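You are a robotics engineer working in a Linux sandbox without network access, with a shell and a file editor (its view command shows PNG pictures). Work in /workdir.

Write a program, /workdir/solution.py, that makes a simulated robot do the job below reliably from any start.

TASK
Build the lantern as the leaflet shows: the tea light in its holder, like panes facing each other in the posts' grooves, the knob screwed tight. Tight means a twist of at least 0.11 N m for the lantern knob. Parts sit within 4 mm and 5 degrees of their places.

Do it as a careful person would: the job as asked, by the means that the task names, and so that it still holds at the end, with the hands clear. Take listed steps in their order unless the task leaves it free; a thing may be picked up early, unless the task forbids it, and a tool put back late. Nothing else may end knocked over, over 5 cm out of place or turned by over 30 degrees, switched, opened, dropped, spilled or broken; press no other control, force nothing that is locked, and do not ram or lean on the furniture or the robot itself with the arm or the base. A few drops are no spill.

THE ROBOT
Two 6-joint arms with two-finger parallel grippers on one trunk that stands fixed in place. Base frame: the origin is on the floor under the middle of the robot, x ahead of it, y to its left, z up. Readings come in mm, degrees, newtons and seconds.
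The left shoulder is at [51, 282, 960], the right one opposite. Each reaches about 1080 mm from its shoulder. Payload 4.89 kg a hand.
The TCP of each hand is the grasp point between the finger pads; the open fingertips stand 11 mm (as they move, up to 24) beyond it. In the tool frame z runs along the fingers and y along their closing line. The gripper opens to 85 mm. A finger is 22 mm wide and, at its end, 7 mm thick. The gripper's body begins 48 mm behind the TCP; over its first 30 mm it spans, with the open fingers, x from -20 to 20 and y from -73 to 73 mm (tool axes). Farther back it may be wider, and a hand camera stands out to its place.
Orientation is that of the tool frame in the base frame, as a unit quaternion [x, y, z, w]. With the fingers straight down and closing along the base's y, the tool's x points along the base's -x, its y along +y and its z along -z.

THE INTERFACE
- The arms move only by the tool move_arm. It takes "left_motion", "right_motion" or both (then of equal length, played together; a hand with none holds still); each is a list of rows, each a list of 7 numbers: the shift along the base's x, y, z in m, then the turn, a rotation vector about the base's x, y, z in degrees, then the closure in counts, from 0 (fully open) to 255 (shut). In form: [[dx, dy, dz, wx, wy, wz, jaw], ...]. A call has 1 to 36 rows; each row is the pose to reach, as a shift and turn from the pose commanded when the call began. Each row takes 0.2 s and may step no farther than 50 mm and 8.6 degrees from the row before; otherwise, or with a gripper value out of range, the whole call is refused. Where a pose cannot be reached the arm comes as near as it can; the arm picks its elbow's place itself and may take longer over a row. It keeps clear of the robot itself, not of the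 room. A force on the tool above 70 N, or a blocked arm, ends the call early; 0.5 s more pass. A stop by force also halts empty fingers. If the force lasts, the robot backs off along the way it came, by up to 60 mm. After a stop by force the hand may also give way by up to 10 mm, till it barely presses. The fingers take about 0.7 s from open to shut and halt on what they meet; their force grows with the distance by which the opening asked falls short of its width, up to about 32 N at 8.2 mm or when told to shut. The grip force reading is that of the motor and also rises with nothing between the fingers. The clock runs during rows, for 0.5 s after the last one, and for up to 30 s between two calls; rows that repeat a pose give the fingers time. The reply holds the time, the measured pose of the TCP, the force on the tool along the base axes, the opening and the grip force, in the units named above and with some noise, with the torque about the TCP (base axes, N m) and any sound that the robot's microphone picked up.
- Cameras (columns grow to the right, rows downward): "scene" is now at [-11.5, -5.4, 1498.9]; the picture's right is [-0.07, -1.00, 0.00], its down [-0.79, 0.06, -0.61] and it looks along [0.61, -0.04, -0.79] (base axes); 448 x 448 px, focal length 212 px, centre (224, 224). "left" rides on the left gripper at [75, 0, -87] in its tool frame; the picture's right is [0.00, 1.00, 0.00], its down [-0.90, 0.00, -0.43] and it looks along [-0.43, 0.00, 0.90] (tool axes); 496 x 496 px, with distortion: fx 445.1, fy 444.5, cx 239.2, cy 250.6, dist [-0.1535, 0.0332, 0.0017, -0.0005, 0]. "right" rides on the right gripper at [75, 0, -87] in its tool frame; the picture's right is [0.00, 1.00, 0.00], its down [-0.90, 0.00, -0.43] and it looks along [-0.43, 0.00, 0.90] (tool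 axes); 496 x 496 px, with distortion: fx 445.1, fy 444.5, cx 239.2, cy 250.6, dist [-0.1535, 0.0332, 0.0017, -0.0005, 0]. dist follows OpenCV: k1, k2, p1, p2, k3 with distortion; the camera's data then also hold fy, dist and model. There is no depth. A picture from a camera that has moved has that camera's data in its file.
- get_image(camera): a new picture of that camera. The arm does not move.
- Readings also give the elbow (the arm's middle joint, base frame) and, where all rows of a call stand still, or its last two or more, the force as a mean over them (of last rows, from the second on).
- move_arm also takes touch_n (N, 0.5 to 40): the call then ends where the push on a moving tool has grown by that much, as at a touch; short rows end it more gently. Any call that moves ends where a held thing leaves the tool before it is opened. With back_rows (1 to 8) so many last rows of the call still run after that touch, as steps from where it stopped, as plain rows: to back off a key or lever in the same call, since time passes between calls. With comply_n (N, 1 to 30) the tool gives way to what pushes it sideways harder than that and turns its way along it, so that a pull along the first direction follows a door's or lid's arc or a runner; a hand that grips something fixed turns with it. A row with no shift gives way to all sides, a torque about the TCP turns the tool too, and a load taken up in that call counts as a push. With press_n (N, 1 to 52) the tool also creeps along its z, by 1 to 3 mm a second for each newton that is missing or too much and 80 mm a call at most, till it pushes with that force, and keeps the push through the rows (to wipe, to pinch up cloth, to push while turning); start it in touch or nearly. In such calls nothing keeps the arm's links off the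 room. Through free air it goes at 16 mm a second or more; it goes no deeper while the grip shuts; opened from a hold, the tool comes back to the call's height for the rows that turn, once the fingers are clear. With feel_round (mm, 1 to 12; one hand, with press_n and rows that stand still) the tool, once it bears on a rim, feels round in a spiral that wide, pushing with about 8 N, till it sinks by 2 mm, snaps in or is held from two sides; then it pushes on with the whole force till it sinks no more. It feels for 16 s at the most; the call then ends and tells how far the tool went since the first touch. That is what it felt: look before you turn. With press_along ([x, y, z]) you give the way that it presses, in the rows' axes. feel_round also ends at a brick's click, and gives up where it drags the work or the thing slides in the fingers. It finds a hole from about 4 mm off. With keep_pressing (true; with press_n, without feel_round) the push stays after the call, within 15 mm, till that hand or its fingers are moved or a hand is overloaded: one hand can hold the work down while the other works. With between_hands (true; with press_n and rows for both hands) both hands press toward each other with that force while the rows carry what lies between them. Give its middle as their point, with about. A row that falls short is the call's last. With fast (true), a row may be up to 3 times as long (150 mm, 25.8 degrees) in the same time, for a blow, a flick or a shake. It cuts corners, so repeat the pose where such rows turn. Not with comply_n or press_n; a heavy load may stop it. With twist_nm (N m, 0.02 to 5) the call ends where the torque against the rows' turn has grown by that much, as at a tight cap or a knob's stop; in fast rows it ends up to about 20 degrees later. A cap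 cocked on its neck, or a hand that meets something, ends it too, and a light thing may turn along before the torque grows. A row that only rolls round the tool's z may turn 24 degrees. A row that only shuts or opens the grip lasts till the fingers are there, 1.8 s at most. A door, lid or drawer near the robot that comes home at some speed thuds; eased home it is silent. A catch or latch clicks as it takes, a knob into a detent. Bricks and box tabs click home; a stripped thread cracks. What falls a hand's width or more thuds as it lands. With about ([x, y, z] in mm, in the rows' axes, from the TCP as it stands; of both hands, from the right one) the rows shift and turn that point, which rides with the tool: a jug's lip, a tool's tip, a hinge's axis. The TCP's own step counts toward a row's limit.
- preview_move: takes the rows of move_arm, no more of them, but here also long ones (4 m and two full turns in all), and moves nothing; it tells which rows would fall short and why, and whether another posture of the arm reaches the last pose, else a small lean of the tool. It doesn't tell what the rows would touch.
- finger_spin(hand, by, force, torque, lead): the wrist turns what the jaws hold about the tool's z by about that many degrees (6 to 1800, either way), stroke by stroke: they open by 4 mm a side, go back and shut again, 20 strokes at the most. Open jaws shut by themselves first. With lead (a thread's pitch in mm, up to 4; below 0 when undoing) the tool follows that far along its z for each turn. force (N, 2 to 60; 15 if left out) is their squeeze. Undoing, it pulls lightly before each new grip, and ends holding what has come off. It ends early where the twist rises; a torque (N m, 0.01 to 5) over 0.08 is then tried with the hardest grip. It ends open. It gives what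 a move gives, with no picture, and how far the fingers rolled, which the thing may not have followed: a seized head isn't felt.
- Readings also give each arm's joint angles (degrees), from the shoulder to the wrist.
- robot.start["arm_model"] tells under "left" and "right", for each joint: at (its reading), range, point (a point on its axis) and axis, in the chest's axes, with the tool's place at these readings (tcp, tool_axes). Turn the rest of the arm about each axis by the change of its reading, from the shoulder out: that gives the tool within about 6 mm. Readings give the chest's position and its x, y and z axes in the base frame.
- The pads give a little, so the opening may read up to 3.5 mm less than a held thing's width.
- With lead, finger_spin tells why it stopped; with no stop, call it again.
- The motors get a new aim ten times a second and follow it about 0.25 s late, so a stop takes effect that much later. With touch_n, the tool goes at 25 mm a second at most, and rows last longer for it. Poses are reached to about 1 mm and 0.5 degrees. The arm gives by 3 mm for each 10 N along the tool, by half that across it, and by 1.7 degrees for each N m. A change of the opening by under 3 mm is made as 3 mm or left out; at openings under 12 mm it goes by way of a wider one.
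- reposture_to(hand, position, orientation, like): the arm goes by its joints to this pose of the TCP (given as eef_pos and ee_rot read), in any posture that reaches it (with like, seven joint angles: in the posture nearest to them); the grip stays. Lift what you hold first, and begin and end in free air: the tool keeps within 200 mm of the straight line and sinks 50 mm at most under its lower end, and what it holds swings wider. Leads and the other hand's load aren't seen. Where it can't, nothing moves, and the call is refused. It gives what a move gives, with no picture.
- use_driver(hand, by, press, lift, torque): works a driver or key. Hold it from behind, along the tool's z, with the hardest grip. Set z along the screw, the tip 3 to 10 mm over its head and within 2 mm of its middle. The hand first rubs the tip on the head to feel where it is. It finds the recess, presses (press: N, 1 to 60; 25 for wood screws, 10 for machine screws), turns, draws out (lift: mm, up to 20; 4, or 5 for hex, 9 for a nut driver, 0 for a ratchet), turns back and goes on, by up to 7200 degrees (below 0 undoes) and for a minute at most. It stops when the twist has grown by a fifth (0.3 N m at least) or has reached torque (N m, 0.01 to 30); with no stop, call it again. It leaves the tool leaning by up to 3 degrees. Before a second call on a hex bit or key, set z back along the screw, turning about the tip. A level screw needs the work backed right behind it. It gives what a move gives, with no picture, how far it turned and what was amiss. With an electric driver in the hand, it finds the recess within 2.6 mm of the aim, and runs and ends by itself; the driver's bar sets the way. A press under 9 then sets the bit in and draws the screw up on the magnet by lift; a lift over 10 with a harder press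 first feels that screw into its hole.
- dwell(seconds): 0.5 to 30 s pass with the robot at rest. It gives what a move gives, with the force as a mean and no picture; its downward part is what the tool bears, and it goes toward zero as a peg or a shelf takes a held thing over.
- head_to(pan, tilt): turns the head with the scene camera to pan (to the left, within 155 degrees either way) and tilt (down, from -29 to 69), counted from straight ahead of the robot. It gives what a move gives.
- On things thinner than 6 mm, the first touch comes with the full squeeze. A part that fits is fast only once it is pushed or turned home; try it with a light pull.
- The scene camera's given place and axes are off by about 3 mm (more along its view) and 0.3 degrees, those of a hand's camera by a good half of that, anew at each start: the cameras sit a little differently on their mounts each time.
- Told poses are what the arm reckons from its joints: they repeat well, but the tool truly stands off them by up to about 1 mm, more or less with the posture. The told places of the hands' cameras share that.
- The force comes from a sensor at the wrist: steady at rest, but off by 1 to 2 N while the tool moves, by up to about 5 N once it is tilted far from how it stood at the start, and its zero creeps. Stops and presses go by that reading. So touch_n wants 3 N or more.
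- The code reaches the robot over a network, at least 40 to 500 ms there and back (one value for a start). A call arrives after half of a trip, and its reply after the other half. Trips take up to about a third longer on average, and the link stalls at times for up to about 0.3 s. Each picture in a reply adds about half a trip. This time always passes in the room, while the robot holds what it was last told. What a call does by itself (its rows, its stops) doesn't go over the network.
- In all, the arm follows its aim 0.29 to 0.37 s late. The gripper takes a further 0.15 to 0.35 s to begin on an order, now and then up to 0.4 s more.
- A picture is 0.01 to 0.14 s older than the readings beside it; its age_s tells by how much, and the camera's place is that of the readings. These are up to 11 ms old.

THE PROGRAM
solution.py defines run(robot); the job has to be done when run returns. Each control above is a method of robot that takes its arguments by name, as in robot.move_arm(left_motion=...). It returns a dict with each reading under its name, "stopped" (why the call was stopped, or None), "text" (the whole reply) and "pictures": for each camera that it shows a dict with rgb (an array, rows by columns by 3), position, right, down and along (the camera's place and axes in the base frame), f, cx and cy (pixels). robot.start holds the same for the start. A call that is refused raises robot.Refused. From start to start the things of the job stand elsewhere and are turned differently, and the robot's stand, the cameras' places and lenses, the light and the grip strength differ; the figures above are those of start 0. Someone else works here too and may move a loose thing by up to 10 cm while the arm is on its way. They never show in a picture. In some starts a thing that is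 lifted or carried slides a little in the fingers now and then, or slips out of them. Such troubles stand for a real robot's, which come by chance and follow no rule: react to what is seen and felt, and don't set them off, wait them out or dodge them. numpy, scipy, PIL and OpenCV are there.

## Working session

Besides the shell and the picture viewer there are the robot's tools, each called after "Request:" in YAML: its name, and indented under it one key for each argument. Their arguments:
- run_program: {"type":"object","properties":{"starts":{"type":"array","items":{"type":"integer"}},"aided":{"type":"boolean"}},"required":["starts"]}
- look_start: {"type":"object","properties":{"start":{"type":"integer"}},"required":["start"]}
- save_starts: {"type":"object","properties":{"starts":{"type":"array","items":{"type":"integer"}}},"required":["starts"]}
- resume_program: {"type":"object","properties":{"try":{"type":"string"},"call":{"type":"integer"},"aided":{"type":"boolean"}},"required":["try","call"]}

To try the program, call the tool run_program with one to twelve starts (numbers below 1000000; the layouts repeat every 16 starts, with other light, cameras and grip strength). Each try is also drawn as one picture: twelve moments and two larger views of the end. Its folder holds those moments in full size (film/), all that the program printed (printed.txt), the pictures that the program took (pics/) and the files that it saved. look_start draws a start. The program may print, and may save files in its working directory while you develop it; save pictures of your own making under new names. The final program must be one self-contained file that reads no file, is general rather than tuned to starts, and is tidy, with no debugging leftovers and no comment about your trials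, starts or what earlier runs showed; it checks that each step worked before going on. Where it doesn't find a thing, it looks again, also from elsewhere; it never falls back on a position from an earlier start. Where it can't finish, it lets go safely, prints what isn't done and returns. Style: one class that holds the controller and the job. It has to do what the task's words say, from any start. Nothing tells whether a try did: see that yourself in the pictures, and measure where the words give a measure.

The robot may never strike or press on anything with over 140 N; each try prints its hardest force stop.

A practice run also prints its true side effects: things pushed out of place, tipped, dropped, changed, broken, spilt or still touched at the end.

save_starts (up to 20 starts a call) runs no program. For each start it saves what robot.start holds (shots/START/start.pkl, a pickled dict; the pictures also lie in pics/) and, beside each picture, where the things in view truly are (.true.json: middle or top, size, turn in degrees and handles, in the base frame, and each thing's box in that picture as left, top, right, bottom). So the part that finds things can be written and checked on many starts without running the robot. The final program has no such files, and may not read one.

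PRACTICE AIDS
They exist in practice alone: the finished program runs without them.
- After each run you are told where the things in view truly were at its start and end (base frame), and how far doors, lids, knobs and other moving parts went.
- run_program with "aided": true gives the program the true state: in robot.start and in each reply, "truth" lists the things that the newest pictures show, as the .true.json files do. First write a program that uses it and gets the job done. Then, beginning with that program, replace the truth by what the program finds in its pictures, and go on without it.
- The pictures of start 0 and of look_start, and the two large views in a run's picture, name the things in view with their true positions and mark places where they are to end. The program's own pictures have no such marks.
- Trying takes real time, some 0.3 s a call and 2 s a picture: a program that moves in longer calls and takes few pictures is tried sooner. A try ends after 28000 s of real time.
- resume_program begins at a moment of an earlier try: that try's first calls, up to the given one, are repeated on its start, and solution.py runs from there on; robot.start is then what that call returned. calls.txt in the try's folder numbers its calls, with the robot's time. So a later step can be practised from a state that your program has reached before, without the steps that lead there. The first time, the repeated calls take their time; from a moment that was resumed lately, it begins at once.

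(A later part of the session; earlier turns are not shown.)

```bash
cd /workdir && cat src/a_geom.py src/b_vision.py
```

```text
"""Builds the lantern kit: holder, tea light, posts, panes, top frame, roof, knob.

Lengths are in mm, angles in degrees, poses are 4 x 4 matrices in the robot's base frame.
A part's own frame has its origin in the middle of its underside and z up.
"""
import itertools
from contextlib import contextmanager, suppress
from functools import lru_cache
from types import SimpleNamespace as Record

import cv2
import numpy as np
from numpy.linalg import inv as inverse
from scipy import ndimage
from scipy.spatial import ConvexHull
from scipy.spatial.transform import Rotation

X, Y, Z = np.eye(3)


# ---------------------------------------------------------------- poses

def pose(rotation=None, position=(0, 0, 0)):
    matrix = np.eye(4)
    matrix[:3, 3] = position
    if rotation is not None:
        matrix[:3, :3] = rotation
    return matrix


def turn(vector):
    """The pose that turns by a rotation vector."""
    return pose(Rotation.from_rotvec(vector, degrees=True).as_matrix())


def shift(vector):
    return pose(None, vector)


def apply(matrix, points):
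    return np.asarray(points, float) @ matrix[:3, :3].T + matrix[:3, 3]


def turn_between(a, b):
    """The rotation vector, in base axes, that takes pose a's axes to pose b's."""
    return Rotation.from_matrix(b[:3, :3] @ a[:3, :3].T).as_rotvec(degrees=True)


def nudge(step, pivot=np.zeros(3)):
    """The pose that turns by step[3:] about a pivot and shifts by step[:3]."""
    return shift(pivot + step[:3]) @ turn(step[3:]) @ shift(-pivot)


def norm(vector):
    return np.linalg.norm(vector, axis=-1)


def angle(a, b):
    return np.degrees(np.arccos(np.clip(a @ b / norm(a) / norm(b), -1, 1)))


DOWN = turn(180 * Y)


# ---------------------------------------------------------------- shapes

def rectangle(half_x, half_y, z, x=0, y=0):
    return np.array([[x + a * half_x, y + b * half_y, z]
                     for a, b in ((-1, -1), (1, -1), (1, 1), (-1, 1))], float)


def circle(radius, z, count=16):
    t = np.linspace(0, 2 * np.pi, count, endpoint=False)
    return np.c_[radius * np.cos(t), radius * np.sin(t), np.full(count, z)]


def solid(*corners):
    """A convex body: its corners, and its faces as rows (normal, offset)."""
    corners = np.vstack(corners)
    hull = ConvexHull(corners)
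    return Record(corners=corners, triangles=hull.simplices,
                  faces=np.unique(hull.equations.round(5), axis=0))


def box(half_x, half_y, low, high, x=0, y=0):
    return solid(rectangle(half_x, half_y, low, x, y), rectangle(half_x, half_y, high, x, y))


def drum(radius, low, high):
    return solid(circle(radius, low), circle(radius, high))


def skin(solids, spacing):
    """Points spread over the surface of some solids."""
    points = []
    for piece in solids:
        for a, b, c in piece.corners[piece.triangles]:
            n = int(max(norm(a - b), norm(b - c), norm(c - a)) / spacing) + 1
            i, j = np.triu_indices(n + 1)
            points.append(a + np.outer(i, b - a) / n + np.outer(n - j, c - a) / n)
    points = np.vstack(points)
    return points[np.unique(np.round(points / spacing * 1.5), axis=0, return_index=True)[1]]


def line(a, b, spacing=3.0):
    """Samples along a straight edge, as rows (point, tangent)."""
    a, b = np.asarray(a, float), np.asarray(b, float)
    length = norm(b - a)
    count = max(3, int(length / spacing))
    margin = min(1.5, length / 3) / length
    points = a + np.outer(np.linspace(margin, 1 - margin, count), b - a)
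    return np.c_[points, np.tile((b - a) / length, (count, 1))]


def loop(corners, spacing=3.0):
    return np.vstack([line(a, b, spacing) for a, b in zip(corners, np.roll(corners, -1, 0))])


def rungs(lower, upper, spacing=4.0):
    return np.vstack([line(a, b, spacing) for a, b in zip(lower, upper)])


def ring(radius, z):
    points = circle(radius, z, int(radius * 2.5))
    return np.c_[points, np.cross(Z, points) / radius]


def shape(colour, solids, edges, height, symmetry, barrels=(), painted=None):
    """A part's model.

    It looks alike after each turn by `symmetry` degrees (0 if round). Barrels (radius, low, high)
    add the outlines of round walls; `painted` lists the solids that bear its colour, if not all do.
    """
    return Record(colour=colour, solids=solids, edges=np.vstack(edges), height=height, symmetry=symmetry,
                  barrels=barrels, skin=skin(solids, 6), paint=skin(painted or solids, 4))


SOCKETS = rectangle(50, 50, 0)
BASE_TOP, RING_TOP, SOCKET_FLOOR = 24.0, 28.0, 6.0
HOLDER, HOLDER_FLOOR, LIGHT = 15.0, 2.8, 23.6
POST, PANE, FRAME, POCKET = 135.0, 105.0, 17.0, 10.0
PLUG, EAVE, CAP_FOOT, CAP_TOP, STUD_TOP = 7.5, 12.0, 40.3, 57.6, 67.8
KNOB, THREAD, PITCH, RACK = 28.0, 5.3, 1.0, 22.0


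def post_shape():
    side = 8.85
    outline = np.array([(-side, -side), (side, -side), (side, -2.3), (4, -2.3), (4, 2.3), (side, 2.3),
                        (side, side), (2.3, side), (2.3, 4), (-2.3, 4), (-2.3, side), (-side, side)])
    low, high = (np.c_[outline, np.full(12, z)] for z in (0, POST))
    outer = np.abs(outline).max(1) == side
    rounded_top = high * (0.975, 0.975, 0.998)
    edges = [loop(rounded_top, 1.5), loop(rectangle(side, side, 0), 2), rungs(low[outer], high[outer], 6)]
    return shape("white", [box(8.7, 8.7, 0, POST - 0.2)], edges, POST, 360)


def pane_shape(colour):
    low, high = rectangle(45, 1.5, 0), rectangle(45, 1.5, PANE)
    border = [box(45, 1.5, PANE - 9, PANE), box(4, 1.5, 20, PANE, x=-41), box(4, 1.5, 20, PANE, x=41)]
    prints = [loop([(-35, y, 10), (35, y, 10), (35, y, PANE - 10), (-35, y, PANE - 10)], 5) for y in (-1.5, 1.5)]
    ends = [line((x, -1.2, z), (x, 1.2, z), 0.4) for x in (-45, 45) for z in (0, PANE)]
    edges = [loop(low), loop(high), rungs(low, high)] + prints + ends
    return shape(colour, [box(45, 1.5, 0, PANE)], edges, PANE, 180, painted=border)


SHAPES = {
    "base": shape("brown", [box(66, 66, 0, BASE_TOP), drum(27, BASE_TOP, RING_TOP)],
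                  [loop(rectangle(65.85, 65.85, BASE_TOP), 4)]
                  + [loop(rectangle(9.5, 9.5, BASE_TOP, x, y), 2.5) for x, y, _ in SOCKETS], BASE_TOP, 90),
    "holder": shape("gold", [drum(22, 0, HOLDER)], [ring(22, HOLDER), ring(19.75, HOLDER), ring(22, 0)],
                    HOLDER, 0, [(22, 1, HOLDER - 1)]),
    "light": shape("white", [drum(18.9, 0, LIGHT), drum(4, LIGHT, 41)], [ring(18.85, LIGHT), ring(18.85, 0)],
                   LIGHT, 0, [(18.9, 1, LIGHT - 1), (4.2, 27, 34)], [drum(18.9, 0, LIGHT)]),
    "post": post_shape(),
    "red pane": pane_shape("red"),
    "blue pane": pane_shape("blue"),
    "frame": shape("brown", [box(66, 14, 0, FRAME, y=s * 52) for s in (-1, 1)]
                   + [box(14, 66, 0, FRAME, x=s * 52) for s in (-1, 1)],
                   [loop(rectangle(half, half, z)) for half in (65.85, 38.1) for z in (0, FRAME)]
                   + [rungs(rectangle(66, 66, 0), rectangle(66, 66, FRAME))], FRAME, 90),
    "roof": shape("green", [box(37, 37, 0, PLUG), box(18, 18, CAP_FOOT, CAP_TOP), drum(2.8, CAP_TOP, STUD_TOP),
                            solid(rectangle(70, 70, PLUG), rectangle(70, 70, EAVE), rectangle(18, 18, CAP_FOOT))],
                  [loop(rectangle(69.8, 69.8, EAVE), 4), loop(rectangle(69.8, 69.8, PLUG), 4),
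                   loop(rectangle(17.8, 17.8, CAP_TOP), 2),
                   rungs(rectangle(17.8, 17.8, CAP_FOOT), rectangle(17.8, 17.8, CAP_TOP), 2)],
                  CAP_TOP, 90, [(2.8, CAP_TOP, STUD_TOP)]),
    "knob": shape("gold", [drum(9, 0, 11), solid(circle(9, 11), circle(14, 13), circle(14, 24.5), circle(9, KNOB))],
                  [ring(14, 24.5), ring(14, 13), ring(9, 0), ring(3.3, 0)], KNOB, 0, [(14, 13, 24.5), (9, 0, 11)]),
}


def part(kind, where):
    return Record(kind=kind, shape=SHAPES[kind], solids=SHAPES[kind].solids, pose=where, home=where, placed=False)


def middle(thing):
    return apply(thing.pose, thing.shape.height / 2 * Z)


def bottom(thing):
    return apply(thing.pose, thing.shape.skin)[:, 2].min()


def sits(thing, place):
    """Whether a part is at a place, well within what the job allows."""
    off = middle(thing) - apply(place, thing.shape.height / 2 * Z)
    return norm(off) < 3 and norm(turn_between(place, thing.pose)) < 4.5


def fallen(thing):
    return tilt(thing.pose) > 25


def resting_poses(kind):
    """The ways in which a part may come to rest on a floor: upright, lying, aslant or upside down."""
    tilts = {"post": (90, 102, 78), "knob": (90, 69, 180), "light": (90,)}.get(kind, ())
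    lying = [turn(degrees * Y) @ shift(-SHAPES[kind].height / 2 * Z) for degrees in tilts]
    return [np.eye(4)] + [raised(where, -bottom(part(kind, where))) for where in lying]


def end_for_end(thing):
    """The pose of a part with its ends exchanged. A post then looks the same."""
    return thing.pose @ shift(thing.shape.height * Z) @ turn(180 * (X + Y) / np.sqrt(2))


def tip_reach(gap):
    """How far the fingertips stand beyond the TCP."""
    return np.interp(gap, [20, 27, 43, 60, 85], [24.2, 24.0, 22.1, 18.8, 11.0])


@lru_cache(maxsize=None)
def gripper(gap):
    """The hand's solids in the tool frame: fingers and palm, then camera and wrist."""
    tip, half = tip_reach(gap), gap / 2
    fingers = [solid(rectangle(15, 23, -49), rectangle(20, 43, -85), rectangle(38, 38, -105))]
    for s in (-1, 1):
        def slab(half_x, inner, outer, z):
            return rectangle(half_x, (outer - inner) / 2, z, y=s * (inner + outer) / 2)
        fingers += [solid(slab(11, half, half + 7.5, tip), slab(11, half, half + 7.5, tip - 38)),
                    solid(slab(8, half + 7, half + 14, tip - 6), slab(8, half + 7, half + 14, tip - 38)),
                    solid(slab(15, half + 2, half + 18, tip - 37), slab(17, half + 2, half + 34, tip - 45),
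                          slab(20, 6, 65 + gap / 10, -70 - gap / 4), slab(20, 6, 45, -95))]
    rear = [box(34, 14, -125, -84, x=66), box(14, 19, -123, -85, x=-43), drum(42, -290, -105)]
    return Record(fingers=fingers, solids=fingers + rear)


@lru_cache(maxsize=None)
def gripper_skin(gap):
    return skin(gripper(gap).solids, 7)


def body(solids, where):
    return Record(solids=solids, pose=where)


def hidden(eye, points, bodies):
    """Which points some body (anything with solids and a pose) hides from the eye."""
    result = np.zeros(len(points), bool)
    for other in bodies:
        local = inverse(other.pose)
        start, ends = apply(local, eye), apply(local, points)
        for piece in other.solids:
            normals, offsets = piece.faces[:, :3], piece.faces[:, 3] + 0.15
            a, b = normals @ start + offsets, ends @ normals.T + offsets
            with np.errstate(divide="ignore", invalid="ignore"):
                crossing = a / (a - b)
            enter = np.where(a > 0, np.where(b < a, crossing, np.inf), 0).max(1)
            leave = np.where((a <= 0) & (b > 0), crossing, 1).min(1)
            result |= enter < leave
    return result


def clearance(points, bodies):
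    """A lower bound, up to 20 mm, on the distance from the points to the bodies; negative inside."""
    least, low, high = 20.0, points.min(0) - 20, points.max(0) + 20
    for other in bodies:
        for piece in other.solids:
            corners = apply(other.pose, piece.corners)
            if np.all(corners.min(0) < high) and np.all(corners.max(0) > low):
                near = points[np.all((points > corners.min(0) - 20) & (points < corners.max(0) + 20), 1)]
                if len(near):
                    local = apply(inverse(other.pose), near)
                    least = min(least, (local @ piece.faces[:, :3].T + piece.faces[:, 3]).max(1).min())
    return least


# ---------------------------------------------------------------- the arms

SIDE = {"left": 1, "right": -1}
OTHER = {"left": "right", "right": "left"}
FULL_STRETCH, FULL_ROLL, LOWEST_FOREARM = 811.0, 170.0, 850.0
CAMERA = shift((75, 0, -87.5)) @ turn(-25.5 * Y) @ turn(90 * Z)


def shoulder(hand):
    return np.array([60.0, 420.0 * SIDE[hand], 960.0])


def posture(hand, tool):
    """How far the arm stretches for a pose of the tool, how far its wrist rolls, and how high its forearm ends."""
    wrist = tool[:3, 3] - 242 * tool[:3, 2] - shoulder(hand)
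    heading = np.arctan2(wrist[1], wrist[0]) + SIDE[hand] * np.arcsin(134 / max(norm(wrist[:2]), 135))
    ahead = np.array([np.cos(heading), np.sin(heading), 0])
    link = np.cross(tool[:3, 2], np.cross(Z, ahead))
    link /= norm(link)
    forearm_end = wrist - 100 * link
    roll = np.arctan2(np.cross(tool[:3, 0], link) @ tool[:3, 2], -link @ tool[:3, 0])
    return Record(stretch=np.hypot(forearm_end @ ahead, forearm_end[2]), roll=np.degrees(roll),
                  height=(shoulder(hand) + forearm_end)[2])


def reachable(hand, tool):
    arm = posture(hand, tool)
    return 280 < arm.stretch < FULL_STRETCH - 4 and abs(arm.roll) < FULL_ROLL and arm.height > LOWEST_FOREARM


def drawn_in(hand, tool):
    """The pose, moved level toward the shoulder as far as the arm's reach asks."""
    inward = (shoulder(hand) - tool[:3, 3]) * (1, 1, 0)
    for _ in range(20):
        excess = posture(hand, tool).stretch - FULL_STRETCH
        if excess < 0:
            break
        tool = shift((excess + 1) * inward / norm(inward)) @ tool
    return tool


def glide(hand, start, goal, step):
    """Poses at most a step apart from start to goal, turning the way that the wrist can."""
    rolls = np.array([posture(hand, end).roll for end in (start, goal)])
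    if abs(rolls[1] - rolls[0]) < 20:
        rolls[:] = 0
    first, last = (end @ turn(-roll * Z) for end, roll in zip((start, goal), rolls))
    way, swing = goal[:3, 3] - start[:3, 3], turn_between(first, last)
    count = 1 + int(max(norm(way) / step, (norm(swing) + abs(rolls[1] - rolls[0])) / min(7.0, step / 3)))
    return [pose((turn(t * swing) @ first @ turn(np.interp(t, (0, 1), rolls) * Z))[:3, :3], start[:3, 3] + t * way)
            for t in np.arange(1, count + 1) / count]


def pointing(yaw, lean):
    """The tool turned down, then leant about its closing line and turned about the vertical."""
    return turn(yaw * Z) @ turn(-lean * Y) @ DOWN


def upright(where):
    """The same place and heading without any tilt."""
    return shift(where[:3, 3]) @ turn(np.degrees(np.arctan2(where[1, 0], where[0, 0])) * Z)


def tilt(where):
    return angle(where[:3, 2], Z)


def raised(where, height):
    return shift(height * Z) @ where
# ---------------------------------------------------------------- pictures

def project(view, points):
    """Pixel places of points, and whether they fall inside the picture."""
    local = apply(inverse(view.camera), points)
    depth = np.maximum(local[..., 2], 1.0)
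    x, y = local[..., 0] / depth, local[..., 1] / depth
    k1, k2, p1, p2, k3 = view.dist
    r2 = np.minimum(x * x + y * y, 1.0)
    radial = 1 + r2 * (k1 + r2 * (k2 + r2 * k3))
    u = view.focal[0] * (x * radial + 2 * p1 * x * y + p2 * (r2 + 2 * x * x)) + view.centre[0]
< truncated lines 367-447 >
...       keep[keep] = ~hidden(eye + 0.06 * norm(local_eye) * margin, points[keep], [thing])
        keep[keep] = ~hidden(eye, points[keep] + 0.8 * margin, others)
    points, pixels, along = points[keep], pixels[keep], along[keep]
    if len(points) == 0:
        return None
    along /= norm(along)[:, None]
    across = np.c_[-along[:, 1], along[:, 0]]
    offsets = np.arange(-reach - 1, reach + 1.01, PROFILE_STEP)
    track = pixels[:, None] + offsets[None, :, None] * across[:, None]
    profile = sum(sample(view.image, track + k * along[:, None]) for k in (-2, -1, 0, 1, 2)) / 5
    contrast = norm(profile[:, 4:] - profile[:, :-4]) / 2
    slope = np.stack([np.sum((project(view, points + 0.1 * axis)[0] - pixels) * across, 1) / 0.1
                      for axis in np.eye(3)], 1)
    return Record(points=points, slope=slope, contrast=contrast, offsets=offsets[2:-2])


def motion_rows(found, frame):
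    """Pixels by which each sample moves for a shift (mm) and a turn (degrees) in a frame."""
    lever = np.radians(np.cross(found.points - frame[:3, 3], found.slope))
    return np.c_[found.slope @ frame[:3, :3], lever @ frame[:3, :3]]


def strength(contrast):
    contrast = np.maximum(contrast - 2, 0)
    return contrast / (contrast + 8)


def nearest_edges(found, width):
    """For each sample, how far off the best nearby edge lies, and its strength."""
    c = found.contrast
    peak = (c[:, 1:-1] >= c[:, :-2]) & (c[:, 1:-1] > c[:, 2:])
    merit = peak * np.sqrt(c[:, 1:-1]) * np.exp(-0.5 * (found.offsets[1:-1] / width) ** 2)
    rows, k = np.arange(len(c)), merit.argmax(1) + 1
    before, top, after = c[rows, k - 1], c[rows, k], c[rows, k + 1]
    fine = 0.5 * (before - after) / np.minimum(before - 2 * top + after, -1e-6)
    return found.offsets[k] + PROFILE_STEP * np.clip(fine, -1, 1), strength(top) * (merit.max(1) > 0)


def best_step(founds, frame, spread):
    """The shift and turn in a frame, within about the spread, that lays the most samples on edges."""
    rows = np.vstack([motion_rows(found, frame) for found in founds]) * spread
    merit = strength(np.vstack([found.contrast for found in founds]))
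    offsets = founds[0].offsets
    merit = np.pad(merit - 0.5 * ndimage.uniform_filter1d(merit, 17, axis=1), ((0, 0), (1, 1)))
    random = np.random.default_rng(0)
    steps = np.vstack([np.zeros(6), random.normal(size=(1500, 6)) * 0.7])
    effect = np.sqrt((rows ** 2).mean(0)) + 1e-6
    blur = min(4.0, max(1.0, effect.max() / 2.5))
    for _ in range(7):
        smooth = ndimage.gaussian_filter1d(merit, blur / PROFILE_STEP, axis=1, mode="constant")
        index = np.rint((steps @ rows.T - offsets[0]) / PROFILE_STEP).astype(int) + 1
        score = smooth[np.arange(len(rows)), np.clip(index, 0, len(offsets) + 1)].mean(1)
        best = steps[np.argsort(-score * (1 - 0.01 * (steps ** 2).sum(1)))[:25]]
        scatter = np.minimum(0.6 * blur / effect, 0.3)
        steps = np.vstack([best, np.repeat(best, 24, 0) + random.normal(size=(600, 6)) * scatter])
        blur = max(0.5, blur * 0.65)
    return best[0] * spread


def own_frame(thing):
    """Level axes on top of a part, which is where it is best seen."""
    top = middle(thing) + abs(thing.pose[2, 2]) * thing.shape.height / 2 * Z
    return pose(upright(thing.pose)[:3, :3], top)


def search(views, thing, bodies, spread, frame=None):
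    """Moves the thing to where its edges match best. The spread is in the frame, or in the thing's own."""
    frame = own_frame(thing) if frame is None else frame
    for scale in (1.0, 0.3):
        nearest = min(norm(view.camera[:3, 3] - middle(thing)) for view in views)
        sway = max(spread[:3]) + np.radians(max(spread[3:])) * 60
        reach = int(np.clip(1.5 * scale * sway * views[0].focal[0] / nearest, 5, 40))
        founds = [found for found in (edges_in_view(view, thing, bodies, reach) for view in views) if found]
        if founds:
            step = best_step(founds, frame, scale * np.asarray(spread, float))
            thing.pose = frame @ nudge(step) @ inverse(frame) @ thing.pose


def register(view, things, bodies, spread):
    """Shifts the camera so that things of known pose match the picture."""
    founds = [found for found in (edges_in_view(view, thing, bodies, 14) for thing in things) if found]
    if sum(len(found.points) for found in founds) > 30:
        view.camera = view.camera @ nudge(-best_step(founds, view.camera, np.asarray(spread, float)))


def refine(views, free, fixed, bodies, slack, mount_spread=None):
    """Least squares on the edges, for the poses of the free things and of the cameras.

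    free lists (thing, spread, frame) as for search. Each camera is tied by its slack (mm, degrees)
    to view.told @ view.mount. With mount_spread, a further correction shared by all views is returned.
    """
    size = 6 * (len(free) + len(views) + 1)
    frames = [own_frame(thing) if frame is None else frame for thing, _, frame in free]
    spreads = np.r_[np.ravel([spread for _, spread, _ in free]), np.tile(np.repeat(slack, 3), len(views)),
                    np.repeat(mount_spread or (1e-4, 1e-4), 3)]
    state = np.zeros(size)
    for k, view in enumerate(views, len(free)):
        offset = inverse(view.told @ view.mount) @ view.camera
        state[6 * k:6 * k + 6] = np.r_[offset[:3, 3], turn_between(np.eye(4), offset)]
    starts = [thing.pose for thing, _, _ in free]
    for width in (1.5, 1.0, 0.8):
        rows, misses, strengths = [], [], []
        for v, view in enumerate(views, len(free)):
            for t, thing in enumerate([entry[0] for entry in free] + list(fixed)):
                found = edges_in_view(view, thing, bodies, 3)
                if found:
                    block = np.zeros((len(found.points), size))
                    block[:, 6 * v:6 * v + 6] = block[:, -6:] = -motion_rows(found, view.camera)
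                    if t < len(free):
                        block[:, 6 * t:6 * t + 6] = motion_rows(found, frames[t])
                    miss, weight = nearest_edges(found, width)
                    rows.append(block), misses.append(miss), strengths.append(weight)
        if not rows:
            break
        rows, misses, strengths = np.vstack(rows), np.concatenate(misses), np.concatenate(strengths)
        step = np.zeros(size)
        for _ in range(4):
            weight = strengths / (1 + ((misses - rows @ step) / (0.6 * width)) ** 2) ** 2 / 0.8 ** 2
            step = np.linalg.solve((rows.T * weight) @ rows + np.diag(spreads ** -2.0),
                                   rows.T @ (weight * misses) - state / spreads ** 2)
        state += step
        for t, (thing, _, _) in enumerate(free):
            thing.pose = frames[t] @ nudge(state[6 * t:6 * t + 6]) @ inverse(frames[t]) @ starts[t]
        for v, view in enumerate(views, len(free)):
            view.camera = view.told @ view.mount @ nudge(state[-6:]) @ nudge(state[6 * v:6 * v + 6])
    return nudge(state[-6:])


def edge_hits(views, thing, bodies):
    """For each of the thing's visible edge samples, how well it lies on an edge in the pictures."""
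    hits = [np.zeros(0)]
    for view in views:
        found = edges_in_view(view, thing, bodies, 3)
        if found:
            width = np.clip(0.4 * norm(found.slope).mean(), 1.0, 1.8)
            miss, weight = nearest_edges(found, width)
            hits.append(ramp(np.abs(miss) / width, 1.6, 0.8) * ramp(weight, 0.05, 0.25))
    return np.concatenate(hits)


def edge_support(views, thing, bodies):
    hits = edge_hits(views, thing, bodies)
    return hits.mean() if len(hits) >= 12 else 0.0


# ---------------------------------------------------------------- finding parts

CELL = 3.0
FAIR_FIT, GOOD_FIT = 0.55, 0.66
CLOSER = np.array([0.5, 0.5, 0.05, 1, 1, 0.3])


def colour_at(views, colour, points):
    """How much a grid of points has the colour in the views that show each; less where few do."""
    total, count = 0, 0
    for view in views:
        pixels, inside = project(view, points)
        maps = colour_maps(view)
        seen = inside * sample(maps["open"], pixels)
        total, count = total + seen * sample(maps[colour], pixels), count + seen
    return (1.3 * total / (count + 0.9)).astype(np.float32), (count > 0.5).astype(np.float32)


def colour_matches(views, kind, rest, floor, centre, half, count):
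    """The poses on a floor, within `half` of a centre, where the colours best suit a part resting so."""
    model = SHAPES[kind]
    points = apply(rest, model.paint)
    if model.colour == "white" and tilt(rest) == 0:
        points = points[points[:, 2] > points[:, 2].max() - 2]
    layers = np.rint((points[:, 2] - points[:, 2].max()) / 20)
    heights = {layer: points[layers == layer, 2].mean() for layer in np.unique(layers)}
    size = int(norm(points[:, :2]).max() / CELL) + 6
    axes = [np.arange(c - h - size * CELL, c + h + size * CELL, CELL) for c, h in zip(centre, half)]
    grid = np.stack(np.meshgrid(*axes, 0.0, indexing="ij"), -1)[:, :, 0]
    planes = {layer: colour_at(views, model.colour, grid + (floor + z) * Z) for layer, z in heights.items()}
    widest = max(heights, key=lambda layer: (np.ptp(points[layers == layer, :2], axis=0).sum().round(-1), layer))

    def blend(layer, mask):
        return np.array([cv2.filter2D(plane, -1, mask.astype(np.float32)) for plane in planes[layer]])

    period = 180 if tilt(rest) else model.symmetry
    yaws = np.arange(0, period, 7.5) if period and size > 12 else [0]
    scores = []
    for yaw in yaws:
        cells = np.rint(apply(turn(yaw * Z), points)[:, :2] / CELL).astype(int) + size
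        masks = {layer: np.zeros((2 * size + 1,) * 2, bool) for layer in heights}
        for layer, mask in masks.items():
            mask[tuple(cells[layers == layer].T)] = True
        apart = ndimage.distance_transform_edt(~np.any(list(masks.values()), 0)) * CELL
        on, seen = sum(blend(layer, mask) for layer, mask in masks.items())
        off, around = blend(widest, (apart > 5) & (apart < 13))
        scores.append(on / np.maximum(seen, 0.5 * sum(map(np.sum, masks.values()))) - off / np.maximum(around, 1))
    best, which = np.max(scores, 0), np.argmax(scores, 0)
    within = np.all(np.abs(grid[..., :2] - centre) <= half, -1)
    peaks = np.argwhere((best == ndimage.maximum_filter(best, 7)) & (best > 0.25) & within)
    peaks = sorted(map(tuple, peaks), key=lambda cell: -best[cell])[:count]
    return [(best[cell], shift(grid[cell] + floor * Z) @ turn(yaws[which[cell]] * Z) @ rest) for cell in peaks]


def loose_spread(thing):
    """How far a roughly placed part may be off. The broad ones may rest aslant on something."""
    if fallen(thing):
        return np.full(6, 5.0)
    tilts = {"roof": (8, 8), "frame": (3, 3), "post": (0.3, 0.3), "red pane": (1.8, 0.2), "blue pane": (1.8, 0.2)}
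    reach = 7 if thing.kind == "roof" else 4
    rise = 0.3 if thing.shape.height > 100 else reach
    return np.array([reach, reach, rise, *tilts.get(thing.kind, (1, 1)), 5 if thing.shape.symmetry else 1e-3])


def settle(views, thing, bodies, spread, slack=(0.4, 0.06)):
    """Fits a part to the views and returns how well it fits."""
    search(views, thing, bodies, spread)
    refine([Record(**vars(view)) for view in views], [(thing, spread, None)], [], bodies, slack)
    return edge_support(views, thing, bodies)


def best_of(views, thing, bodies, poses):
    """Gives the thing that one of the poses which the views support best."""
    others = [other for other in bodies if other is not thing]
    thing.pose = max(poses, key=lambda where: np.sum(edge_hits(views, part(thing.kind, where), others) - 0.6))


def tell_sides(views, thing, bodies):
    """Finds which of a post's sides have the grooves, or which end of another fallen part is its top."""
    if thing.kind == "post":
        best_of(views, thing, bodies, alike(thing.pose, 90))
    elif fallen(thing):
        best_of(views, thing, bodies, [thing.pose, end_for_end(thing)])


def find_heading(views, thing, bodies):
    """Finds which way a post or a fallen part is turned, which the colours don't tell."""
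    if fallen(thing):
        headings, spread = [0] if thing.kind == "post" else range(0, 360, 30), [4, 4, 6, 8, 8, 12]
    else:
        headings, spread = (0, 30, 60), [3, 3, 0.3, 0.4, 0.4, 12]
    poses = []
    for guess in [nudge(np.r_[0, 0, 0, heading * Z], middle(thing)) @ thing.pose for heading in headings]:
        thing.pose = guess
        search(views, thing, bodies, np.array(spread))
        poses.append(thing.pose)
    best_of(views, thing, bodies, poses)
    tell_sides(views, thing, bodies)


def overlap(thing, others):
    points = apply(thing.pose, thing.shape.skin)
    return any(clearance(points, [other]) < (-1.2 if "pane" in other.kind else -4) for other in others)


def detect(views, kind, count, known, fixtures, floor, centre, half, rest=np.eye(4)):
    """Up to `count` parts of a kind that the views show, other than the known ones; the surest first."""
    found = []
    for colour, where in colour_matches(views, kind, rest, floor, centre, half, 6 * count + 4):
        thing = part(kind, where)
        showing = [view for view in views if project(view, middle(thing))[1]]
        if not showing or any(norm(middle(thing) - middle(other)) < 14 for other in known + found):
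            continue
        if kind == "post" or fallen(thing):
            find_heading(showing, thing, known + fixtures)
        support = settle(showing, thing, known + fixtures, loose_spread(thing))
        above = (bottom(thing) if fallen(thing) else thing.pose[2, 3]) - floor
        if abs(above) < 4.5 and kind != "roof":
            thing.pose = raised(thing.pose, -above)
            support = settle(showing, thing, known + fixtures, loose_spread(thing) * CLOSER)
        thing.merit = support + colour / 2
        needed = GOOD_FIT if thing.shape.colour == "white" else FAIR_FIT
        free = (clearance(middle(thing)[None], known + fixtures) > 0
                and not overlap(thing, [other for other in known if not other.placed]))
        if support > needed and thing.merit > 0.85 and free:
            found.append(thing)
        if sum(other.merit > 1.0 for other in found) >= count:
            break
    chosen = []
    for thing in sorted(found, key=lambda thing: -thing.merit):
        if len(chosen) < count and not overlap(thing, chosen):
            chosen.append(thing)
    return chosen


def racks(things, floor):
    """The racks in which the posts and the panes stand, each as the hull of two neighbours' feet."""
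    found = []
    for a, b in itertools.combinations(things, 2):
        if a.shape.height == b.shape.height > 100 and norm(a.pose[:2, 3] - b.pose[:2, 3]) < 70:
            half = (21, 21) if a.kind == "post" else (57, 17)
            feet = np.vstack([apply(thing.pose, rectangle(*half, 0)) for thing in (a, b)]) * (1, 1, 0)
            found.append(body([solid(feet, feet + 22 * Z)], shift(floor * Z)))
    return found
```

```bash
cd /workdir && sed -n 1,100p src/b_vision.py; cat src/c_plan.py
```

```text
# ---------------------------------------------------------------- pictures

def project(view, points):
    """Pixel places of points, and whether they fall inside the picture."""
    local = apply(inverse(view.camera), points)
    depth = np.maximum(local[..., 2], 1.0)
    x, y = local[..., 0] / depth, local[..., 1] / depth
    k1, k2, p1, p2, k3 = view.dist
    r2 = np.minimum(x * x + y * y, 1.0)
    radial = 1 + r2 * (k1 + r2 * (k2 + r2 * k3))
    u = view.focal[0] * (x * radial + 2 * p1 * x * y + p2 * (r2 + 2 * x * x)) + view.centre[0]
    v = view.focal[1] * (y * radial + 2 * p2 * x * y + p1 * (r2 + 2 * y * y)) + view.centre[1]
    rows, columns = view.image.shape[:2]
    inside = (local[..., 2] > 30) & (u > 4) & (u < columns - 5) & (v > 4) & (v < rows - 5)
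    return np.stack([u, v], -1), inside


def sample(image, pixels):
    return cv2.remap(image, pixels.astype(np.float32), None, cv2.INTER_LINEAR, borderMode=cv2.BORDER_REPLICATE)


def rays(view, pixels):
    matrix = np.array([[view.focal[0], 0, view.centre[0]], [0, view.focal[1], view.centre[1]], [0, 0, 1]])
    flat = cv2.undistortPoints(np.asarray(pixels, float).reshape(-1, 1, 2), matrix, view.dist).reshape(-1, 2)
    return np.c_[flat, np.ones(len(flat))] @ view.camera[:3, :3].T


def make_view(picture, mount, hands):
    """A picture with its camera's pose, corrected by the mount, and the hands that may be in it."""
    axes = Rotation.from_matrix(np.array([picture["right"], picture["down"], picture["along"]]).T)
    told = pose(axes.as_matrix(), picture["position"])
    return Record(image=np.asarray(picture["rgb"], np.float32), told=told, mount=mount, camera=told @ mount,
                  focal=(picture["f"], picture.get("fy", picture["f"])), centre=(picture["cx"], picture["cy"]),
                  dist=np.array(picture.get("dist", [0] * 5), float), hands=hands, colours=None)


def ramp(values, zero, one):
    return np.clip((values - zero) / (one - zero), 0, 1)


def colour_maps(view):
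    """How much each pixel looks like each of the parts' colours, judged against the pale green board."""
    if view.colours is None:
        logs = np.log(cv2.GaussianBlur(view.image, (0, 0), 0.7) + 4)
        few = logs[::4, ::4].reshape(-1, 3)
        pale = few[(np.ptp(few, axis=1) < 0.36) & (few.mean(1) > np.percentile(few.mean(1), 90) - 0.5)]
        board = pale[pale[:, 0] - pale[:, 1] <= np.percentile(pale[:, 0] - pale[:, 1], 70)] if len(pale) else few
        logs -= np.median(board, 0)
        ceiling = np.log(260) - np.median(board, 0).mean()
        light, red, blue = logs.mean(2), logs[..., 0] - logs[..., 1], logs[..., 2] - logs[..., 1]
        lit, glare = ramp(light, -2.0, -1.6), ramp(view.image[..., 0], 235, 250)
        rows, columns = light.shape
        grid = np.stack(np.meshgrid(np.arange(2, columns, 4), np.arange(2, rows, 4)), -1)
        eye = view.camera[:3, 3]
        covered = hidden(eye, eye + 400 * rays(view, grid), view.hands).reshape(grid.shape[:2])
        covered = ndimage.binary_dilation(covered, iterations=2).astype(np.float32)
        view.colours = {
            "open": 1 - cv2.resize(covered, (columns, rows), interpolation=cv2.INTER_NEAREST),
            "brown": lit * ramp(red, 0.12, 0.22) * ramp(red, 0.7, 0.55) * ramp(red + blue, 0.0, 0.1),
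            "gold": np.maximum(lit * ramp(blue, -0.3, -0.45) * ramp(red, -0.05, 0.05), glare * ramp(blue, -0.1, -0.2)),
            "green": lit * ramp(red, -0.15, -0.3) * ramp(blue, -0.12, -0.25),
            "red": lit * ramp(red, 0.4, 0.6) * ramp(blue, -0.5, -0.3),
            "blue": lit * ramp(blue, 0.12, 0.25) * ramp(red, 0.15, 0.05),
            "white": ramp(blue, -0.2, -0.1) * np.maximum(ramp(light, -0.05, 0.15) * ramp(red, 0.02, 0.07),
                                                         glare * ramp(light, 0.4 * ceiling, 0.8 * ceiling)),
        }
    return view.colours


# ---------------------------------------------------------------- fitting models to edges

PROFILE_STEP = 0.5


def edges_in_view(view, thing, bodies, reach):
    """The thing's visible edge samples, with the picture's contrast across each up to `reach` pixels away."""
    eye = view.camera[:3, 3]
    edges = [thing.shape.edges]
    local_eye = apply(inverse(thing.pose), eye)
    for radius, low, high in thing.shape.barrels:
        spread = np.arccos(min(1.0, radius / max(norm(local_eye[:2]), 1e-6)))
        for bearing in np.arctan2(local_eye[1], local_eye[0]) + np.array([-spread, spread]):
            foot = radius * np.array([np.cos(bearing), np.sin(bearing), 0])
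            edges.append(line(foot + low * Z, foot + high * Z, 1.2))
    edges = np.vstack(edges)
    points, tangents = apply(thing.pose, edges[:, :3]), edges[:, 3:] @ thing.pose[:3, :3].T
    pixels, keep = project(view, points)
    along = project(view, points + tangents)[0] - pixels
    keep &= norm(along) > 0.12 * view.focal[0] / norm(points - eye)
    others = [other for other in bodies if other is not thing] + view.hands
    for margin in np.array([[1, 1, 0], [-1, -1, 0], [1, -1, 0], [-1, 1, 0]]) @ view.camera[:3, :3].T:
        keep[keep] = ~hidden(eye + 0.06 * norm(local_eye) * margin, points[keep], [thing])
        keep[keep] = ~hidden(eye, points[keep] + 0.8 * margin, others)
    points, pixels, along = points[keep], pixels[keep], along[keep]
    if len(points) == 0:
        return None
    along /= norm(along)[:, None]
    across = np.c_[-along[:, 1], along[:, 0]]
    offsets = np.arange(-reach - 1, reach + 1.01, PROFILE_STEP)
    track = pixels[:, None] + offsets[None, :, None] * across[:, None]
# ---------------------------------------------------------------- grasps and routes

PAD = 6.0
LEANS = (0, 8, 16, 24, 32, 40, 48, 60, -10, -20, -30, -40, -50, -60)


def grasp_style(width, opening, points, roll_step, depth, leans=LEANS):
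    """How a part is held, and how deep it sinks into its place.

    The points, best first, are where the pads bear, PAD mm behind the fingertips.
    """
    grasps = []
    for (rank, point), roll, lean in itertools.product(enumerate(points), range(0, 360, roll_step), leans):
        tool = turn(roll * Z) @ shift(point) @ pointing(0, lean) @ shift((PAD - tip_reach(width)) * Z)
        grasps.append(Record(tool=tool, lean=lean, cost=4 * rank + (lean if lean >= 0 else 10 - 1.5 * lean)))
    return Record(width=width, opening=opening, grasps=grasps, depth=depth)


PANE_STYLE = grasp_style(3, 26, [(x, 0, PANE - z) for z in (24, 15) for x in (0, 16)], 180,
                         SOCKET_FLOOR + POST - BASE_TOP)
STYLES = {
    "holder": grasp_style(44, 58, [(0, 0, z) for z in (11.5, 13.5, 15.5)], 15, RING_TOP - BASE_TOP),
    "light": grasp_style(38, 52, [(0, 0, z) for z in (20, 22, 24)], 15, HOLDER - HOLDER_FLOOR),
    "post": grasp_style(18, 34, [(x, 0, POST - z) for z in (30, 45, 60) for x in (0, -4, 4)], 90,
                        BASE_TOP - SOCKET_FLOOR),
    "red pane": PANE_STYLE,
    "blue pane": PANE_STYLE,
    "frame": grasp_style(28, 44, [(0, y, z) for z in (8, 10) for y in (52, -52)], 90, POCKET),
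    "roof": grasp_style(36, 54, [(0, 0, CAP_FOOT + z) for z in (7.5, 9.5, 12)], 90, PLUG),
    "knob": grasp_style(28, 44, [(0, 0, 17), (0, 0, 14)], 15, STUD_TOP - CAP_TOP - THREAD,
                        LEANS + (120, 132, 140, -120, -132, -140)),
}


def rack_depth(thing):
    """How deep a loose part stands: posts and panes are in racks, the rest on the bench."""
    return RACK if thing.shape.height > 100 else 0.0


def alike(where, symmetry):
    """The poses in which a part looks the same as in the given one."""
    return [where @ turn(roll * Z) for roll in range(0, 360, symmetry or 15)]


def stopovers(thing, slots):
    """The places (each a list of poses) for setting a part down on its way; on its side if it is upside down."""
    if tilt(thing.pose) < 150:
        return [alike(slot, 90 if thing.kind == "post" else thing.shape.symmetry) for slot in slots]
    spots = slots + [shift(np.r_[thing.pose[:2, 3], bottom(thing)])]
    return [alike(heading @ resting_poses(thing.kind)[1], 0) for spot in spots for heading in alike(spot, 45)]


def stance(thing):
    """The pose in which to take a part: upright, or squarely on its side, unless it really rests aslant."""
    if fallen(thing):
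        roll = np.degrees(np.arctan2(thing.pose[2, 1], thing.pose[2, 0]))
        return thing.pose @ turn(((roll + 45) % 90 - 45) * Z)
    return upright(thing.pose) if tilt(thing.pose) < (2 if thing.kind == "roof" else 6) else thing.pose


def strain(hand, tools):
    """A cost for how near the arm comes to its limits at these poses; infinite beyond them.

    The last of its reach costs most, since that is needed to make up for a part that has slid.
    """
    cost = 0.0
    for tool in tools:
        if not reachable(hand, tool):
            return np.inf
        arm = posture(hand, tool)
        reach = np.interp(FULL_STRETCH - arm.stretch, [0, 20, 70], [110, 9, 0])
        cost = max(cost, reach + abs(arm.roll) / 30 + max(0, 940 - arm.height) / 2)
    return cost


def hand_clearance(tool, gaps, obstacles):
    return min(clearance(apply(tool, gripper_skin(round(gap))), obstacles) for gap in gaps)


def shaft_clearance(tool, gaps, obstacles):
    """The least room that the hand has at a pose and on its way straight up from there."""
    room = hand_clearance(tool, gaps, obstacles)
    for height in range(15, 200, 15):
        if room > 0:
            room = min(room, hand_clearance(raised(tool, height), gaps[:1], obstacles) - 1)
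    return room


def plan_transfer(thing, targets, obstacles, depth, lean=180):
    """The easiest hand, grasp and target for taking a part from where it is to one of the targets."""
    style = STYLES[thing.kind]
    start, gaps = stance(thing), (style.opening, style.width)
    picks = []
    for hand, grasp in itertools.product(SIDE, (grasp for grasp in style.grasps if abs(grasp.lean) <= lean)):
        tool = start @ grasp.tool
        picks.append((grasp.cost + strain(hand, [tool, raised(tool, 45)]), hand, grasp.tool))
    best = None
    for cost, hand, grasp in sorted(picks, key=lambda pick: pick[0]):
        if cost >= (best.cost if best else np.inf):
            break
        room = shaft_clearance(start @ grasp, gaps, obstacles)
        if room < 0.8:
            continue
        costs = [cost + 2 * max(0, 8 - room) + norm(turn_between(start, target)) / 60
                 + strain(hand, [target @ grasp, raised(target @ grasp, depth + 8)]) for target in targets]
        for k in np.argsort(costs):
            if costs[k] >= (best.cost if best else np.inf):
                break
            if shaft_clearance(targets[k] @ grasp, gaps, obstacles) > 0.8:
                best = Record(cost=costs[k], hand=hand, grasp=grasp, target=targets[k], depth=depth)
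                break
    return best


def plan_route(hand, start, goal, points, obstacles, lowest):
    """A way up, across and down on which the points (in the tool frame) keep off the obstacles.

    On the way across they also stay above the height `lowest`. A short way may go straight.
    """
    least = min(0.5, *(clearance(apply(end, points), obstacles) - 1 for end in (start, goal)))
    low = max(end[2, 3] + max(0, lowest - apply(end, points)[:, 2].min()) for end in (start, goal))
    ways = [([start, goal], [least])] if norm(goal[:2, 3] - start[:2, 3]) < 30 else []
    for height in np.arange(low, low + 320, 20):
        tops = [drawn_in(hand, raised(end, height - end[2, 3])) for end in (start, goal)]
        ways.append(([start, *tops, goal], [least, 18, least]))
    for corners, margins in ways:
        if all(clearance(apply(drawn_in(hand, tool), points), obstacles) >= margin
               for a, b, margin in zip(corners, corners[1:], margins) for tool in glide(hand, a, b, 18)):
            return corners
    return None


def aimed(attitude, target, distance):
    """The tool's pose with this attitude in which its camera looks straight at a target."""
    camera = attitude @ CAMERA
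    return shift(target - distance * camera[:3, 2] - camera[:3, 3]) @ attitude


def vantages(target, distances):
    """Tool poses from which the hand's camera sees a target from above."""
    for distance, yaw, lean, sway in itertools.product(distances, range(0, 360, 30),
                                                       (-40, -25, -10, 5, 20), (0, -25, 25)):
        yield aimed(pointing(yaw, lean) @ turn(sway * X), target, distance)


def side_vantages(hand, target):
    """Tool poses from which the hand's camera sees a target aslant from the hand's own side, the best first."""
    for distance, yaw in itertools.product((380, 430, 480, 540), (45, 58, 32)):
        yield aimed(pointing(-yaw * SIDE[hand], 35), target, distance)
```

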